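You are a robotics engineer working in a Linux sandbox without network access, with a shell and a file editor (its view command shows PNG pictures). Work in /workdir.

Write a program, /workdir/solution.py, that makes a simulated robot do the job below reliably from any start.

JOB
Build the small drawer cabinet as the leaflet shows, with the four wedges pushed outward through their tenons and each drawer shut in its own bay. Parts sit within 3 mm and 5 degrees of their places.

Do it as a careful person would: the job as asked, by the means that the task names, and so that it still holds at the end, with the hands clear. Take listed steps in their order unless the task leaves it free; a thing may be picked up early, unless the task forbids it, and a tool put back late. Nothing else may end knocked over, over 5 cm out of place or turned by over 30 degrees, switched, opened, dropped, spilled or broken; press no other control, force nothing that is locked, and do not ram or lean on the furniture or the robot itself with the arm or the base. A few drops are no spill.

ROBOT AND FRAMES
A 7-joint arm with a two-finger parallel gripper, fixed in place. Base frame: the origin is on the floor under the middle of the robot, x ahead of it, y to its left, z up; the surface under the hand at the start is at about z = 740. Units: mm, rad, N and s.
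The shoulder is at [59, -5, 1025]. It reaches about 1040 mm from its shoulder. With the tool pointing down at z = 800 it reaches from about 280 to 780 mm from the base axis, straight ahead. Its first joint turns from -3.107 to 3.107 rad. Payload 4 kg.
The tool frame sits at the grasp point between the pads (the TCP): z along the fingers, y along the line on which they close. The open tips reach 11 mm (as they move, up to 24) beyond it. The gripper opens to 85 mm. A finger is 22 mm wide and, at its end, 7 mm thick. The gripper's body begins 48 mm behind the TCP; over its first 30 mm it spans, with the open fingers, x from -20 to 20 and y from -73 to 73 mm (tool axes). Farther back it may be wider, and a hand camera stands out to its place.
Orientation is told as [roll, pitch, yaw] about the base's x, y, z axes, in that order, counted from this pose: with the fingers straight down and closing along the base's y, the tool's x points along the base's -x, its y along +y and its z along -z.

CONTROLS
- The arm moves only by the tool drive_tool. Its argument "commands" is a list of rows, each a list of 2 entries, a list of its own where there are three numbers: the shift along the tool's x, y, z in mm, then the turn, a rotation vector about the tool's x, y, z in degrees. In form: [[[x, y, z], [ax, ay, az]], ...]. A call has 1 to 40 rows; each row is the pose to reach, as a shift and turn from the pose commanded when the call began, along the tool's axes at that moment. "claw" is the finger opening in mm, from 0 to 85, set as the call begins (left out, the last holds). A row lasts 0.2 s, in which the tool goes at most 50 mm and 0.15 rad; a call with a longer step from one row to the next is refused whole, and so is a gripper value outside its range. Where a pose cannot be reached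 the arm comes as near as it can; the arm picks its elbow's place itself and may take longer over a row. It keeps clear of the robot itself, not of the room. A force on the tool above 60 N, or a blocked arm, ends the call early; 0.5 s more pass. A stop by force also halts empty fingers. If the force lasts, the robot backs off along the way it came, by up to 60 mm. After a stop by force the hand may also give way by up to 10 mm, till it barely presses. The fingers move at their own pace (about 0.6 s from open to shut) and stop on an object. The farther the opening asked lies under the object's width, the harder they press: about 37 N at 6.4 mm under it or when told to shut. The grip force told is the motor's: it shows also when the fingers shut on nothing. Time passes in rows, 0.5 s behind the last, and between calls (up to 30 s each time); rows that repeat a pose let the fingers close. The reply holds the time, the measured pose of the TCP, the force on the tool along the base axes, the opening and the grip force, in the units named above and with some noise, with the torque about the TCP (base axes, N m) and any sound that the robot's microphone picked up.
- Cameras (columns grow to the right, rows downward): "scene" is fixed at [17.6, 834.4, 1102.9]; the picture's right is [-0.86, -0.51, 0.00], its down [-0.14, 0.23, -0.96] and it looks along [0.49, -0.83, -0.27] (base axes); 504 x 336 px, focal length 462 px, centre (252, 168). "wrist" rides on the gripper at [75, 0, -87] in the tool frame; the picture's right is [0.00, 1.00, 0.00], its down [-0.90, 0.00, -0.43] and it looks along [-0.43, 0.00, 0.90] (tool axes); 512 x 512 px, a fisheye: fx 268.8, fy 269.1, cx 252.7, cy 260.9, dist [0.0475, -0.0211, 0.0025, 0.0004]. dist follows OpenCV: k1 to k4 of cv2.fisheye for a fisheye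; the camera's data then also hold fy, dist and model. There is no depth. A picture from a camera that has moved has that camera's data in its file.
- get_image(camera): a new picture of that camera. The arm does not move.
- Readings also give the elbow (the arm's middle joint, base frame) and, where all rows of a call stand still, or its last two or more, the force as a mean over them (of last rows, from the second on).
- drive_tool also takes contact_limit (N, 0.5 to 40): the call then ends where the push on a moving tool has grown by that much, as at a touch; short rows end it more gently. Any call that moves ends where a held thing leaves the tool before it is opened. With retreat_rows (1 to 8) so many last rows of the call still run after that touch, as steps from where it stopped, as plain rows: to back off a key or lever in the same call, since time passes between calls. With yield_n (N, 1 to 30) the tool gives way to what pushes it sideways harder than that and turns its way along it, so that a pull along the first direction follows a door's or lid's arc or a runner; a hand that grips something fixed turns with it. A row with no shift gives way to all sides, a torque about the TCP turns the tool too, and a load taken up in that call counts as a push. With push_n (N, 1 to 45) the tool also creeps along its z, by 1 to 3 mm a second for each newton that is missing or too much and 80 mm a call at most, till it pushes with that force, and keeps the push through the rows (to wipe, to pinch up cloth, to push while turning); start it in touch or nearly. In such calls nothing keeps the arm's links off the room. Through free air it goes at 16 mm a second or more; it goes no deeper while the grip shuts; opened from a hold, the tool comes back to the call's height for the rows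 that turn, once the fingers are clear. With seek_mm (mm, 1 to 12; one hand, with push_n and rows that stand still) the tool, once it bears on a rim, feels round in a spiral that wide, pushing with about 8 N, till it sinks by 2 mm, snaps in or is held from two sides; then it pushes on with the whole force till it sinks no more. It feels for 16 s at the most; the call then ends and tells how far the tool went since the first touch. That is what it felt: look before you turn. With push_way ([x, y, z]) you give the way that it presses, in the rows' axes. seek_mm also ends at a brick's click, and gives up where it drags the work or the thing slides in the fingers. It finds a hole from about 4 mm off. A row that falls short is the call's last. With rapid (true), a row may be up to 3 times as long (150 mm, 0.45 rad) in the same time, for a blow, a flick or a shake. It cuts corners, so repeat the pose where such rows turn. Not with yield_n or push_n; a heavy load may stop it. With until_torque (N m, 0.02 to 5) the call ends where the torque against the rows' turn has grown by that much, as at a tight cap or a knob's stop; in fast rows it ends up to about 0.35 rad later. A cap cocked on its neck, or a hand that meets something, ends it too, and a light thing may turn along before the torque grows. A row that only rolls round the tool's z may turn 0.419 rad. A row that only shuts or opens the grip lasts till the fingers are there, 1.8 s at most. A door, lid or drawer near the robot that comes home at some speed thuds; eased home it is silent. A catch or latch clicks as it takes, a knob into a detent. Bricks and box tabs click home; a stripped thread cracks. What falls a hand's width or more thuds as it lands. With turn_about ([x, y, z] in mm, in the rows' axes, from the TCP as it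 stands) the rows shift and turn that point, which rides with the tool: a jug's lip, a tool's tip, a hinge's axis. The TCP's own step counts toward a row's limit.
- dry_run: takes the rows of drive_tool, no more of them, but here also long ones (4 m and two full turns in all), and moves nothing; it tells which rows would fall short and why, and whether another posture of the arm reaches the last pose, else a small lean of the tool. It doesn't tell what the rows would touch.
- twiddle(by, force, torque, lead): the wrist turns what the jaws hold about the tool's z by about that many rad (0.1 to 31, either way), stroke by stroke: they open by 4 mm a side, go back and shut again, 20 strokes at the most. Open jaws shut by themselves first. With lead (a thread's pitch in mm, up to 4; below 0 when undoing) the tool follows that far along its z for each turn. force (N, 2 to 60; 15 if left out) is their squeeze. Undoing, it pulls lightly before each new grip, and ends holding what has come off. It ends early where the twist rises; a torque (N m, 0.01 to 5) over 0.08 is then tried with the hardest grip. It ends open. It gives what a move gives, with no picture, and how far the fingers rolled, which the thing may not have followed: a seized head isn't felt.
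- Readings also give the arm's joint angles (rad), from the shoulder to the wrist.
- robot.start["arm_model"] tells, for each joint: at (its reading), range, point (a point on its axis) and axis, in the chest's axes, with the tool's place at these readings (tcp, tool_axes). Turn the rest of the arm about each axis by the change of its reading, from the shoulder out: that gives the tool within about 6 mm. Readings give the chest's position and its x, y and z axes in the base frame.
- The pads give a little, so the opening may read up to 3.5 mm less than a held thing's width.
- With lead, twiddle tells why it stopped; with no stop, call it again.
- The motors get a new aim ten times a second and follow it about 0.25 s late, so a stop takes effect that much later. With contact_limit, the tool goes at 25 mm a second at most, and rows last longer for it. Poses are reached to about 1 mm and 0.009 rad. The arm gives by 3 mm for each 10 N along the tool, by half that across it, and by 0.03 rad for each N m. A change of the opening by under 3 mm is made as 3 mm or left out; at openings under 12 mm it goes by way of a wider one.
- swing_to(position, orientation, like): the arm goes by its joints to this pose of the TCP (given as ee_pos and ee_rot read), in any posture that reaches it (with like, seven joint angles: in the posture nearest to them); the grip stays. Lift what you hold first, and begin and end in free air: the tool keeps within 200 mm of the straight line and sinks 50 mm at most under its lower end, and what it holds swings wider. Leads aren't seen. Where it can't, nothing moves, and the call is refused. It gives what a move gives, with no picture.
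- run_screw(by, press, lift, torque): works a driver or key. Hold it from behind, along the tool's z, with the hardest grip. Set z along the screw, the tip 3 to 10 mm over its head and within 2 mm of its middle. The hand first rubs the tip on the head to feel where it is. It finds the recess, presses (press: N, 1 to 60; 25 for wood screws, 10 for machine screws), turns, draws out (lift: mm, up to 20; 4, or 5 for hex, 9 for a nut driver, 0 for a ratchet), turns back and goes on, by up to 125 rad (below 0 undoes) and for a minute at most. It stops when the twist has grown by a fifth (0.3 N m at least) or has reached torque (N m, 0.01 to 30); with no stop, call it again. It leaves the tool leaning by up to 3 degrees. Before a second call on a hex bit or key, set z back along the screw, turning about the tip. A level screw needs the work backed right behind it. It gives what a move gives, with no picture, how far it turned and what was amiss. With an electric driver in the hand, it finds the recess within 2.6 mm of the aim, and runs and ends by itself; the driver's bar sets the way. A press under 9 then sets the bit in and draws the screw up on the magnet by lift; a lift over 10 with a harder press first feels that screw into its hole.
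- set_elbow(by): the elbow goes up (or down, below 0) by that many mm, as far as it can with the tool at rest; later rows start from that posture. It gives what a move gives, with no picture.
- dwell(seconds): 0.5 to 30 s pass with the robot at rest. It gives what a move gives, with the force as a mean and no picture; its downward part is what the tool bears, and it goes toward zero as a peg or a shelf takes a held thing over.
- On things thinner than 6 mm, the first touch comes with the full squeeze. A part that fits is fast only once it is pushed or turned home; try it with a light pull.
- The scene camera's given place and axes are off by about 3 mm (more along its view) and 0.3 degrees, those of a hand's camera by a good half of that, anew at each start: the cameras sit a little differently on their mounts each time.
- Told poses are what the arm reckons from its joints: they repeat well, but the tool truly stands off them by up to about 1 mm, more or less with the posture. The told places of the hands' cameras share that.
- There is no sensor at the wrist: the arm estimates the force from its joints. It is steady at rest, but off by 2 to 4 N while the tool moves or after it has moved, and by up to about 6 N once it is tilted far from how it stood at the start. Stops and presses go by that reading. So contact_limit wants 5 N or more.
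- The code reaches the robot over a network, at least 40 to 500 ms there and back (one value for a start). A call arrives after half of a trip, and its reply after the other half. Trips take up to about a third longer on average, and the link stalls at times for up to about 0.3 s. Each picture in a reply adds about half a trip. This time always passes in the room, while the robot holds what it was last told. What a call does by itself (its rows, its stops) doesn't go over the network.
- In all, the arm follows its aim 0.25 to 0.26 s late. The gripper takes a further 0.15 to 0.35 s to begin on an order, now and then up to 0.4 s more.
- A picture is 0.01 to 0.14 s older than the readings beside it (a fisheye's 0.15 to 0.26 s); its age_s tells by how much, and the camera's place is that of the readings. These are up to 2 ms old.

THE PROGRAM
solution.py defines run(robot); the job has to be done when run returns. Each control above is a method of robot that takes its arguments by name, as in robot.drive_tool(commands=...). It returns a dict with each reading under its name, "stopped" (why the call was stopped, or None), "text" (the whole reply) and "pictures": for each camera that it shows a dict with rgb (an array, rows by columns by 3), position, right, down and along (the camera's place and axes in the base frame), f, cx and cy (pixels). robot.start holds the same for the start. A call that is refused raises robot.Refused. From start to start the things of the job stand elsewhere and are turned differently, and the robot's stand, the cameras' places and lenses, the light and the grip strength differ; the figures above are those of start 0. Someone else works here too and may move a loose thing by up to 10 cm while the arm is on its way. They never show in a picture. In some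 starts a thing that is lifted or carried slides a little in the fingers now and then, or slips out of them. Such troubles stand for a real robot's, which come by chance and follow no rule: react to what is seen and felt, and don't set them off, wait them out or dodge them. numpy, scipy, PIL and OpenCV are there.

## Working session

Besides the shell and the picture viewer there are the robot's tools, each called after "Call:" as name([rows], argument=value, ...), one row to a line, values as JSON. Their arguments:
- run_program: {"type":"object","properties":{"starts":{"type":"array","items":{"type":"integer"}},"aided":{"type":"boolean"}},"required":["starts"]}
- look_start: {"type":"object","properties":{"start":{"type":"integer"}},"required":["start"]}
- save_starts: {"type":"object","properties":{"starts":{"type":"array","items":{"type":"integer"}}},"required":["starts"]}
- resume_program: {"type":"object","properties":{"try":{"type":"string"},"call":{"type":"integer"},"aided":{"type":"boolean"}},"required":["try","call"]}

Start 0 reads:
clock: 0.0
ee_pos: [464.6, -262.6, 1046.5]
ee_rot: [-0.002, -0.002, -0.002]
force: [0.0, 0.0, 0.0]
torque: [0.0, 0.0, 0.0]
finger_gap: 85.3
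grasp_force: 0.1
joint angles: [-0.264, 0.44, 0.503, 1.333, -0.209, 1.419, -2.384]
elbow: [234.0, -54.0, 1403.9]
chest position: [0.2, 0.1, 1024.9]
chest axes: [[1.0, -0.0004, 0.0], [0.0004, 1.0, 0.0], [0.0, 0.0, 1.0]]
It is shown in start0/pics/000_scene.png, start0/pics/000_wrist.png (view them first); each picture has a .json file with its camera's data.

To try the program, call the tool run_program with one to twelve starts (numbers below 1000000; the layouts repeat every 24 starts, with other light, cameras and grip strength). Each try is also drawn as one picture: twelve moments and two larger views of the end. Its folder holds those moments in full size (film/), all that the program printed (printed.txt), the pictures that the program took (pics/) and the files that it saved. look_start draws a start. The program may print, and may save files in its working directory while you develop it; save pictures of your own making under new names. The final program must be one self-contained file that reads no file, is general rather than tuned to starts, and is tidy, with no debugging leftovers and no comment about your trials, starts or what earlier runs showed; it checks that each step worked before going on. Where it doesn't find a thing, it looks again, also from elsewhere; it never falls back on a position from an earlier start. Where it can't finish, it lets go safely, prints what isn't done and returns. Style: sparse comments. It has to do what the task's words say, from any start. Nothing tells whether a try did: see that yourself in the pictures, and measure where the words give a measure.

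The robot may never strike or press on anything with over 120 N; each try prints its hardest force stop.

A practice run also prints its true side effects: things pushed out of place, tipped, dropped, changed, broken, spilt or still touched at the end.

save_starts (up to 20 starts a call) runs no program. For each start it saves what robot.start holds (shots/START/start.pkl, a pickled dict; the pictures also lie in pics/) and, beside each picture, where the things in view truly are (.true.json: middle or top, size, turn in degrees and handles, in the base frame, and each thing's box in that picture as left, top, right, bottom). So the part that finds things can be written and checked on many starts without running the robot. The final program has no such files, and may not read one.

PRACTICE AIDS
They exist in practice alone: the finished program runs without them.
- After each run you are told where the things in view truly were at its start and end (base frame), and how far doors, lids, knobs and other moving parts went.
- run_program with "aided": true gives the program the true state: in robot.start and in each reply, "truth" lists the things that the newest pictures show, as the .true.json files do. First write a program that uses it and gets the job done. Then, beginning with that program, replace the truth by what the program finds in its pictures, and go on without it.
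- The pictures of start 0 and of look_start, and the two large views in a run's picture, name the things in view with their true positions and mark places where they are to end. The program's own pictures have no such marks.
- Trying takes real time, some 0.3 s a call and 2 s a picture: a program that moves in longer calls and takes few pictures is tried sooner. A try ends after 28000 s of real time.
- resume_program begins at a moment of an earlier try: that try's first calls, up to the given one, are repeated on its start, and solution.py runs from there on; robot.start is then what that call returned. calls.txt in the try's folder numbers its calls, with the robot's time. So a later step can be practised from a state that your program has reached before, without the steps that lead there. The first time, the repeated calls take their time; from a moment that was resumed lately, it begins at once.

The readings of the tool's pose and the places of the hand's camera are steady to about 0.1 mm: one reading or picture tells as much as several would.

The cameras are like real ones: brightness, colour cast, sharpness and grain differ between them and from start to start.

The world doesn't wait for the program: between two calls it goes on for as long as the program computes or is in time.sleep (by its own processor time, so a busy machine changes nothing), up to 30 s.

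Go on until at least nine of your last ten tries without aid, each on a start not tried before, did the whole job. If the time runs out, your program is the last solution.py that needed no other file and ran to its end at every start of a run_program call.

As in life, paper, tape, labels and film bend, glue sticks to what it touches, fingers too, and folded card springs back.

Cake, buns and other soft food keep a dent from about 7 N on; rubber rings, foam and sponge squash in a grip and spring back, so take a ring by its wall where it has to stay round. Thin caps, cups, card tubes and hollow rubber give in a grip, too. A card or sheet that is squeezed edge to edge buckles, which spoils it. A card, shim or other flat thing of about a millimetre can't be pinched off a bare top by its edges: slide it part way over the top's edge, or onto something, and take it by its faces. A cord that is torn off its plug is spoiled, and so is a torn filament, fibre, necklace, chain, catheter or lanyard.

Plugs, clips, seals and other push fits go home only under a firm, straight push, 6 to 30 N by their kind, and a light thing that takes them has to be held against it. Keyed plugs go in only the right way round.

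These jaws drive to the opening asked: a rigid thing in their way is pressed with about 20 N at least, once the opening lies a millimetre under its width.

```bash
cd /workdir; ls -laR . | head -50; cat start0/pics/*.json; nproc; free -g; python3 -c "import cv2, numpy, scipy; print(cv2.__version__, numpy.__version__, scipy.__version__)"; pip list 2>/dev/null
```

```text
.:
total 16
drwxr-xr-x  4 agent agent 4096 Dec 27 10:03 .
drwxr-xr-x 22 root  root  4096 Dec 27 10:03 ..
drwxr-xr-x  2 agent agent 4096 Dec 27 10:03 pics
drwxr-xr-x  3 agent agent 4096 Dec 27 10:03 start0

./pics:
total 8
drwxr-xr-x 2 agent agent 4096 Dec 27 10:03 .
drwxr-xr-x 4 agent agent 4096 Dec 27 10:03 ..

./start0:
total 12
drwxr-xr-x 3 agent agent 4096 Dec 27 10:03 .
drwxr-xr-x 4 agent agent 4096 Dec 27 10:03 ..
drwxr-xr-x 2 agent agent 4096 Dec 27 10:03 pics

./start0/pics:
total 624
drwxr-xr-x 2 agent agent   4096 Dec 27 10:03 .
drwxr-xr-x 3 agent agent   4096 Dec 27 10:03 ..
-rw-r--r-- 1 agent agent    196 Jan  1  1970 000_scene.json
-rw-r--r-- 1 agent agent 286463 Jan  1  1970 000_scene.png
-rw-r--r-- 1 agent agent    271 Jan  1  1970 000_wrist.json
-rw-r--r-- 1 agent agent 334815 Jan  1  1970 000_wrist.png
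{"position": [17.6, 834.4, 1102.9], "right": [-0.8592, -0.5117, 0.0], "down": [-0.1357, 0.2279, -0.9642], "along": [0.4934, -0.8284, -0.2652], "f": 461.6, "cx": 252.0, "cy": 168.0, "age_s": 0.103}{"position": [389.0, -262.7, 1133.1], "right": [0.0007, 1.0, 0.0002], "down": [0.9023, -0.0008, 0.4311], "along": [0.4311, -0.0002, -0.9023], "f": 268.8, "cx": 252.7, "cy": 260.9, "fy": 269.1, "dist": [0.0475, -0.0211, 0.0025, 0.0004], "model": "fisheye", "age_s": 0.217}2
               total        used        free      shared  buff/cache   available
Mem:               3           0           3           0           0           3
Swap:              0           0           0
4.12.0 2.3.5 1.16.1
```

View /workdir/start0/pics/000_scene.png

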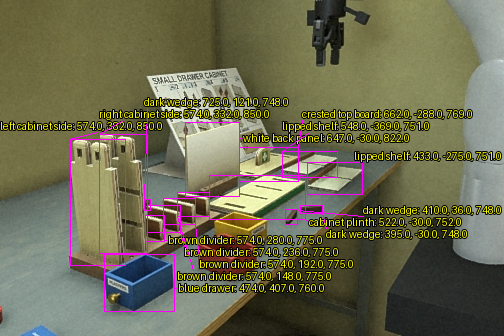

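View /workdir/start0/pics/000_wrist.png

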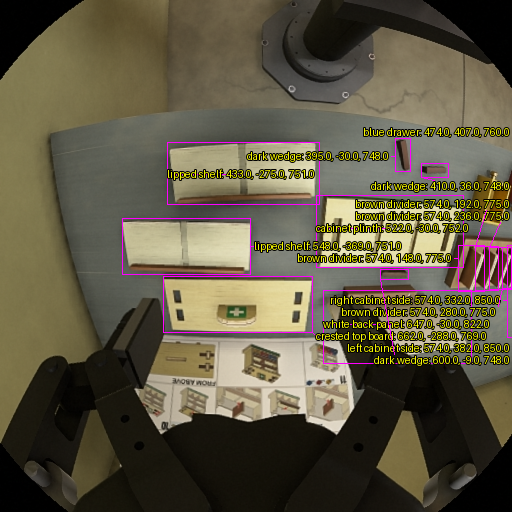

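Call:
save_starts(starts=[0,1,2,3,4,5,6,7,8,9,10,11])

```text
shots/0: start.pkl, pics/000_scene.true.json, pics/000_wrist.true.json
shots/1: start.pkl, pics/000_scene.true.json, pics/000_wrist.true.json
shots/2: start.pkl, pics/000_scene.true.json, pics/000_wrist.true.json
shots/3: start.pkl, pics/000_scene.true.json, pics/000_wrist.true.json
shots/4: start.pkl, pics/000_scene.true.json, pics/000_wrist.true.json
shots/5: start.pkl, pics/000_scene.true.json, pics/000_wrist.true.json
shots/6: start.pkl, pics/000_scene.true.json, pics/000_wrist.true.json
shots/7: start.pkl, pics/000_scene.true.json, pics/000_wrist.true.json
shots/8: start.pkl, pics/000_scene.true.json, pics/000_wrist.true.json
shots/9: start.pkl, pics/000_scene.true.json, pics/000_wrist.true.json
shots/10: start.pkl, pics/000_scene.true.json, pics/000_wrist.true.json
shots/11: start.pkl, pics/000_scene.true.json, pics/000_wrist.true.json
```

Call:
look_start(start=1)

```text
clock: 0.0
ee_pos: [454.4, 72.1, 1085.3]
ee_rot: [-0.002, -0.004, -0.002]
force: [0.0, 0.0, 0.0]
torque: [0.0, 0.0, 0.0]
finger_gap: 85.2
grasp_force: 0.2
joint angles: [-0.583, 0.403, -1.136, 1.464, 0.368, 1.501, 2.595]
elbow: [189.0, -96.0, 1414.0]
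chest position: [-0.0, 0.0, 1024.8]
chest axes: [[1.0, 0.0002, 0.0], [-0.0002, 1.0, 0.0], [0.0, 0.0, 1.0]]
pictures: runs/002_start1/pics/000_scene.png, runs/002_start1/pics/000_wrist.png
```

```bash
cd /workdir; ls -R shots/0 runs; cat shots/0/pics/000_scene.true.json; echo; cat shots/0/pics/000_wrist.true.json; python3 -c "
import pickle
d=pickle.load(open('shots/0/start.pkl','rb'))
for k,v in d.items():
    if k!='pictures': print(k,v)
for k,v in d['pictures'].items():
    print(k,{a:(b if a!='rgb' else b.shape) for a,b in v.items()})
"
```

```text
runs:
002_start1

runs/002_start1:
pics

runs/002_start1/pics:
000_scene.json
000_scene.png
000_wrist.json
000_wrist.png

shots/0:
pics
start.pkl

shots/0/pics:
000_scene.json
000_scene.png
000_scene.true.json
000_wrist.json
000_wrist.png
000_wrist.true.json
{"time_s": 0.0, "things": [{"name": "cabinet plinth", "centre": [522.0, -30.0, 752.0], "size": [250.0, 110.0, 24.0], "yaw": -90.0, "tilt": 0, "foot_top_z": [740.0, 764.0], "box": [209, 175, 305, 219]}, {"name": "left cabinet side", "centre": [574.0, 382.0, 850.0], "size": [12.0, 90.0, 203.0], "yaw": -90.0, "tilt": 0, "foot_top_z": [749.0, 952.0], "box": [70, 139, 125, 265]}, {"name": "right cabinet side", "centre": [574.0, 332.0, 850.0], "size": [12.0, 90.0, 203.0], "yaw": -90.0, "tilt": 0, "foot_top_z": [749.0, 952.0], "box": [99, 134, 147, 253]}, {"name": "white back panel", "centre": [647.0, -30.0, 822.0], "size": [207.0, 6.0, 151.0], "yaw": -90.0, "tilt": 0, "foot_top_z": [746.0, 897.0], "box": [185, 122, 239, 196]}, {"name": "brown divider", "centre": [574.0, 280.0, 775.0], "size": [9.0, 72.0, 49.0], "yaw": -90.0, "tilt": 0, "foot_top_z": [750.0, 799.0], "box": [145, 215, 164, 241]}, {"name": "brown divider", "centre": [574.0, 236.0, 775.0], "size": [9.0, 72.0, 49.0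], "yaw": -90.0, "tilt": 0, "foot_top_z": [750.0, 799.0], "box": [147, 205, 180, 232]}, {"name": "brown divider", "centre": [574.0, 192.0, 775.0], "size": [9.0, 72.0, 49.0], "yaw": -90.0, "tilt": 0, "foot_top_z": [750.0, 799.0], "box": [163, 198, 195, 224]}, {"name": "brown divider", "centre": [574.0, 148.0, 775.0], "size": [9.0, 72.0, 49.0], "yaw": -90.0, "tilt": 0, "foot_top_z": [750.0, 799.0], "box": [177, 192, 209, 216]}, {"name": "lipped shelf", "centre": [433.0, -275.0, 751.0], "size": [207.0, 78.0, 23.0], "yaw": 92.0, "tilt": 0, "foot_top_z": [740.0, 763.0], "box": [307, 162, 362, 194]}, {"name": "lipped shelf", "centre": [548.0, -369.0, 751.0], "size": [207.0, 78.0, 23.0], "yaw": 88.0, "tilt": 0, "foot_top_z": [740.0, 763.0], "box": [282, 151, 337, 177]}, {"name": "crested top board", "centre": [662.0, -288.0, 769.0], "size": [250.0, 110.0, 58.0], "yaw": -91.0, "tilt": 0, "foot_top_z": [740.0, 798.0], "box": [239, 147, 298, 181]}, {"name": "dark wedge", "centre": [410.0, 36.0, 748.0], "size": [48.0, 10.0, 16.0], "yaw": 96.0, "tilt": 0, "foot_top_z": [740.0, 756.0], "box": [285, 209, 297, 224]}, {"name": "dark wedge", "centre": [725.0, 121.0, 748.0], "size": [48.0, 10.0, 16.0], "yaw": -51.0, "tilt": 0, "foot_top_z": [740.0, 756.0], "box": [144, 199, 150, 210]}, {"name": "dark wedge", "centre": [395.0, -30.0, 748.0], "size": [48.0, 10.0, 16.0], "yaw": 23.0, "tilt": 0, "foot_top_z": [740.0, 756.0], "box": [300, 205, 322, 213]}, {"name": "dark wedge", "centre": [600.0, -9.0, 748.0], "size": [48.0, 10.0, 16.0], "yaw": -88.0, "tilt": 0, "foot_top_z": [740.0, 756.0]}, {"name": "blue drawer", "centre": [474.0, 407.0, 760.0], "size": [58.0, 94.0, 40.0], "yaw": 176.0, "tilt": 0, "foot_top_z": [740.0, 780.0], "box": [104, 254, 174, 311]}]}
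{"time_s": 0.0, "things": [{"name": "cabinet plinth", "centre": [522.0, -30.0, 752.0], "size": [250.0, 110.0, 24.0], "yaw": -90.0, "tilt": 0, "foot_top_z": [740.0, 764.0], "box": [316, 195, 463, 267]}, {"name": "left cabinet side", "centre": [574.0, 382.0, 850.0], "size": [12.0, 90.0, 203.0], "yaw": -90.0, "tilt": 0, "foot_top_z": [749.0, 952.0], "box": [529, 246, 567, 324]}, {"name": "right cabinet side", "centre": [574.0, 332.0, 850.0], "size": [12.0, 90.0, 203.0], "yaw": -90.0, "tilt": 0, "foot_top_z": [749.0, 952.0], "box": [507, 245, 567, 337]}, {"name": "white back panel", "centre": [647.0, -30.0, 822.0], "size": [207.0, 6.0, 151.0], "yaw": -90.0, "tilt": 0, "foot_top_z": [746.0, 897.0], "box": [323, 290, 471, 363]}, {"name": "brown divider", "centre": [574.0, 280.0, 775.0], "size": [9.0, 72.0, 49.0], "yaw": -90.0, "tilt": 0, "foot_top_z": [750.0, 799.0], "box": [502, 247, 522, 288]}, {"name": "brown divider", "centre": [574.0, 236.0, 775.0], "size": [9.0, 72.0, 49.0], "yaw": -90.0, "tilt": 0, "foot_top_z": [750.0, 799.0], "box": [489, 247, 511, 289]}, {"name": "brown divider", "centre": [574.0, 192.0, 775.0], "size": [9.0, 72.0, 49.0], "yaw": -90.0, "tilt": 0, "foot_top_z": [750.0, 799.0], "box": [475, 246, 498, 290]}, {"name": "brown divider", "centre": [574.0, 148.0, 775.0], "size": [9.0, 72.0, 49.0], "yaw": -90.0, "tilt": 0, "foot_top_z": [750.0, 799.0], "box": [458, 245, 484, 291]}, {"name": "lipped shelf", "centre": [433.0, -275.0, 751.0], "size": [207.0, 78.0, 23.0], "yaw": 92.0, "tilt": 0, "foot_top_z": [740.0, 763.0], "box": [167, 142, 319, 204]}, {"name": "lipped shelf", "centre": [548.0, -369.0, 751.0], "size": [207.0, 78.0, 23.0], "yaw": 88.0, "tilt": 0, "foot_top_z": [740.0, 763.0], "box": [122, 218, 250, 274]}, {"name": "crested top board", "centre":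 [662.0, -288.0, 769.0], "size": [250.0, 110.0, 58.0], "yaw": -91.0, "tilt": 0, "foot_top_z": [740.0, 798.0], "box": [163, 276, 312, 332]}, {"name": "dark wedge", "centre": [410.0, 36.0, 748.0], "size": [48.0, 10.0, 16.0], "yaw": 96.0, "tilt": 0, "foot_top_z": [740.0, 756.0], "box": [421, 163, 448, 177]}, {"name": "dark wedge", "centre": [725.0, 121.0, 748.0], "size": [48.0, 10.0, 16.0], "yaw": -51.0, "tilt": 0, "foot_top_z": [740.0, 756.0]}, {"name": "dark wedge", "centre": [395.0, -30.0, 748.0], "size": [48.0, 10.0, 16.0], "yaw": 23.0, "tilt": 0, "foot_top_z": [740.0, 756.0], "box": [395, 138, 410, 171]}, {"name": "dark wedge", "centre": [600.0, -9.0, 748.0], "size": [48.0, 10.0, 16.0], "yaw": -88.0, "tilt": 0, "foot_top_z": [740.0, 756.0], "box": [380, 269, 408, 279]}, {"name": "blue drawer", "centre": [474.0, 407.0, 760.0], "size": [58.0, 94.0, 40.0], "yaw": 176.0, "tilt": 0, "foot_top_z": [740.0, 780.0], "box": [524, 204, 561, 242]}]}stopped None
text clock: 0.0
ee_pos: [464.6, -262.6, 1046.5]
ee_rot: [-0.002, -0.002, -0.002]
force: [0.0, 0.0, 0.0]
torque: [0.0, 0.0, 0.0]
finger_gap: 85.3
grasp_force: 0.1
joint angles: [-0.264, 0.44, 0.503, 1.333, -0.209, 1.419, -2.384]
elbow: [234.0, -54.0, 1403.9]
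chest position: [0.2, 0.1, 1024.9]
chest axes: [[1.0, -0.0004, 0.0], [0.0004, 1.0, 0.0], [0.0, 0.0, 1.0]]
clock 0.0
ee_pos [464.6, -262.6, 1046.5]
ee_rot [-0.002, -0.002, -0.002]
force [0.0, 0.0, 0.0]
torque [0.0, 0.0, 0.0]
finger_gap 85.3
grasp_force 0.1
joint angles [-0.264, 0.44, 0.503, 1.333, -0.209, 1.419, -2.384]
elbow [234.0, -54.0, 1403.9]
chest position [0.2, 0.1, 1024.9]
chest axes [[1.0, -0.0004, 0.0], [0.0004, 1.0, 0.0], [0.0, 0.0, 1.0]]
arm_model {'at': [-0.26389, 0.44017, 0.50283, 1.33273, -0.20892, 1.4193, -2.38499], 'range': [[-3.05433, 3.05433], [-2.19911, 2.19911], [-3.05433, 3.05433], [0.03491, 2.53073], [-3.05433, 3.05433], [-2.04204, 2.04204], [-3.05433, 3.05433]], 'point': [[60.0, 0.0, -128.4], [58.6, -5.2, 0.0], [143.5, -34.7, 190.3], [234.1, -53.4, 379.4], [388.0, -190.3, 346.9], [464.3, -262.2, 331.1], [464.5, -262.2, 163.6]], 'axis': [[0.0, 0.0, 1.0], [0.2608, 0.9654, 0.0], [-0.4113, 0.1111, -0.9047], [0.6494, 0.7322, -0.2053], [-0.7186, 0.6792, 0.1494], [0.6869, 0.7267, -0.0002], [-0.0009, 0.0012, 1.0]], 'slides': [False, False, False, False, False, False, False], 'tcp': [464.7, -262.4, 21.6], 'tool_axes': [[-1.0, 0.0006, -0.0009], [0.0006, 1.0, -0.0012], [0.0009, -0.0012, -1.0]]}
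scene {'position': array([  17.6,  834.4, 1102.9]), 'right': array([-0.8592, -0.5117,  0.    ]), 'down': array([-0.1357,  0.2279, -0.9642]), 'along': array([ 0.4934, -0.8284, -0.2652]), 'f': 461.6, 'cx': 252.0, 'cy': 168.0, 'age_s': 0.103, 'rgb': (336, 504, 3)}
wrist {'position': array([ 389. , -262.7, 1133.1]), 'right': array([7.e-04, 1.e+00, 2.e-04]), 'down': array([ 9.023e-01, -8.000e-04,  4.311e-01]), 'along': array([ 4.311e-01, -2.000e-04, -9.023e-01]), 'f': 268.8, 'cx': 252.7, 'cy': 260.9, 'fy': 269.1, 'dist': array([ 0.0475, -0.0211,  0.0025,  0.0004]), 'model': 'fisheye', 'age_s': 0.217, 'rgb': (512, 512, 3)}
```

View /workdir/runs/002_start1/pics/000_scene.png

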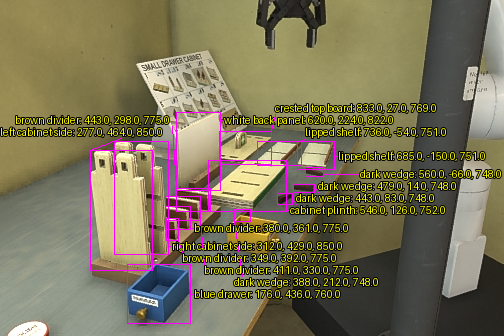

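View /workdir/runs/002_start1/pics/000_wrist.png

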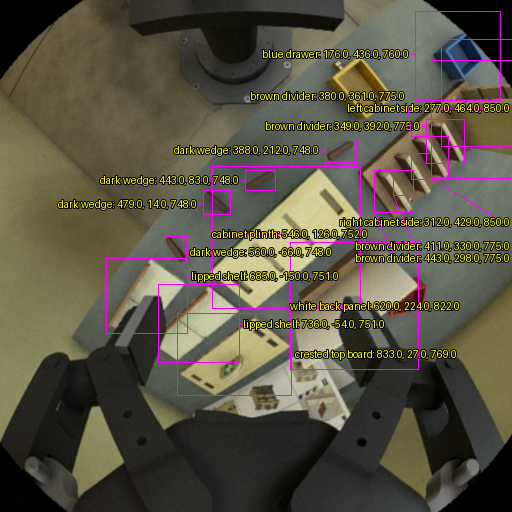

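Call:
save_starts(starts=[12,13,14,15,16,17,18,19,20,21,22,23])

```text
shots/12: start.pkl, pics/000_scene.true.json, pics/000_wrist.true.json
shots/13: start.pkl, pics/000_scene.true.json, pics/000_wrist.true.json
shots/14: start.pkl, pics/000_scene.true.json, pics/000_wrist.true.json
shots/15: start.pkl, pics/000_scene.true.json, pics/000_wrist.true.json
shots/16: start.pkl, pics/000_scene.true.json, pics/000_wrist.true.json
shots/17: start.pkl, pics/000_scene.true.json, pics/000_wrist.true.json
shots/18: start.pkl, pics/000_scene.true.json, pics/000_wrist.true.json
shots/19: start.pkl, pics/000_scene.true.json, pics/000_wrist.true.json
shots/20: start.pkl, pics/000_scene.true.json, pics/000_wrist.true.json
shots/21: start.pkl, pics/000_scene.true.json, pics/000_wrist.true.json
shots/22: start.pkl, pics/000_scene.true.json, pics/000_wrist.true.json
shots/23: start.pkl, pics/000_scene.true.json, pics/000_wrist.true.json
```

```bash
cd /workdir; mkdir -p tmp; cat > mont.py <<'E'
import sys, cv2, numpy as np
def mont(files, out, cols, scale=1.0):
    ims=[cv2.imread(f) if isinstance(f,str) else f for f in files]
    ims=[cv2.resize(i,None,fx=scale,fy=scale,interpolation=cv2.INTER_CUBIC if scale>1 else cv2.INTER_AREA) for i in ims]
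    h=max(i.shape[0] for i in ims); w=max(i.shape[1] for i in ims)
    rows=(len(ims)+cols-1)//cols
    M=np.zeros((rows*h,cols*w,3),np.uint8)
    for k,i in enumerate(ims):
        M[k//cols*h:k//cols*h+i.shape[0],k%cols*w:k%cols*w+i.shape[1]]=i
    cv2.imwrite(out,M)
if __name__=='__main__':
    mont(sys.argv[4:],sys.argv[1],int(sys.argv[2]),float(sys.argv[3]))
E
python3 mont.py tmp/a.png 4 1 $(for i in 0 1 2 3 4 5 6 7 8 9 10 11; do echo shots/$i/pics/000_scene.png; done)
python3 mont.py tmp/b.png 4 1 $(for i in 0 1 2 3 4 5 6 7 8 9 10 11; do echo shots/$i/pics/000_wrist.png; done)
python3 mont.py tmp/c.png 1 3 shots/0/pics/000_scene.png
```

```text
(no output)
```

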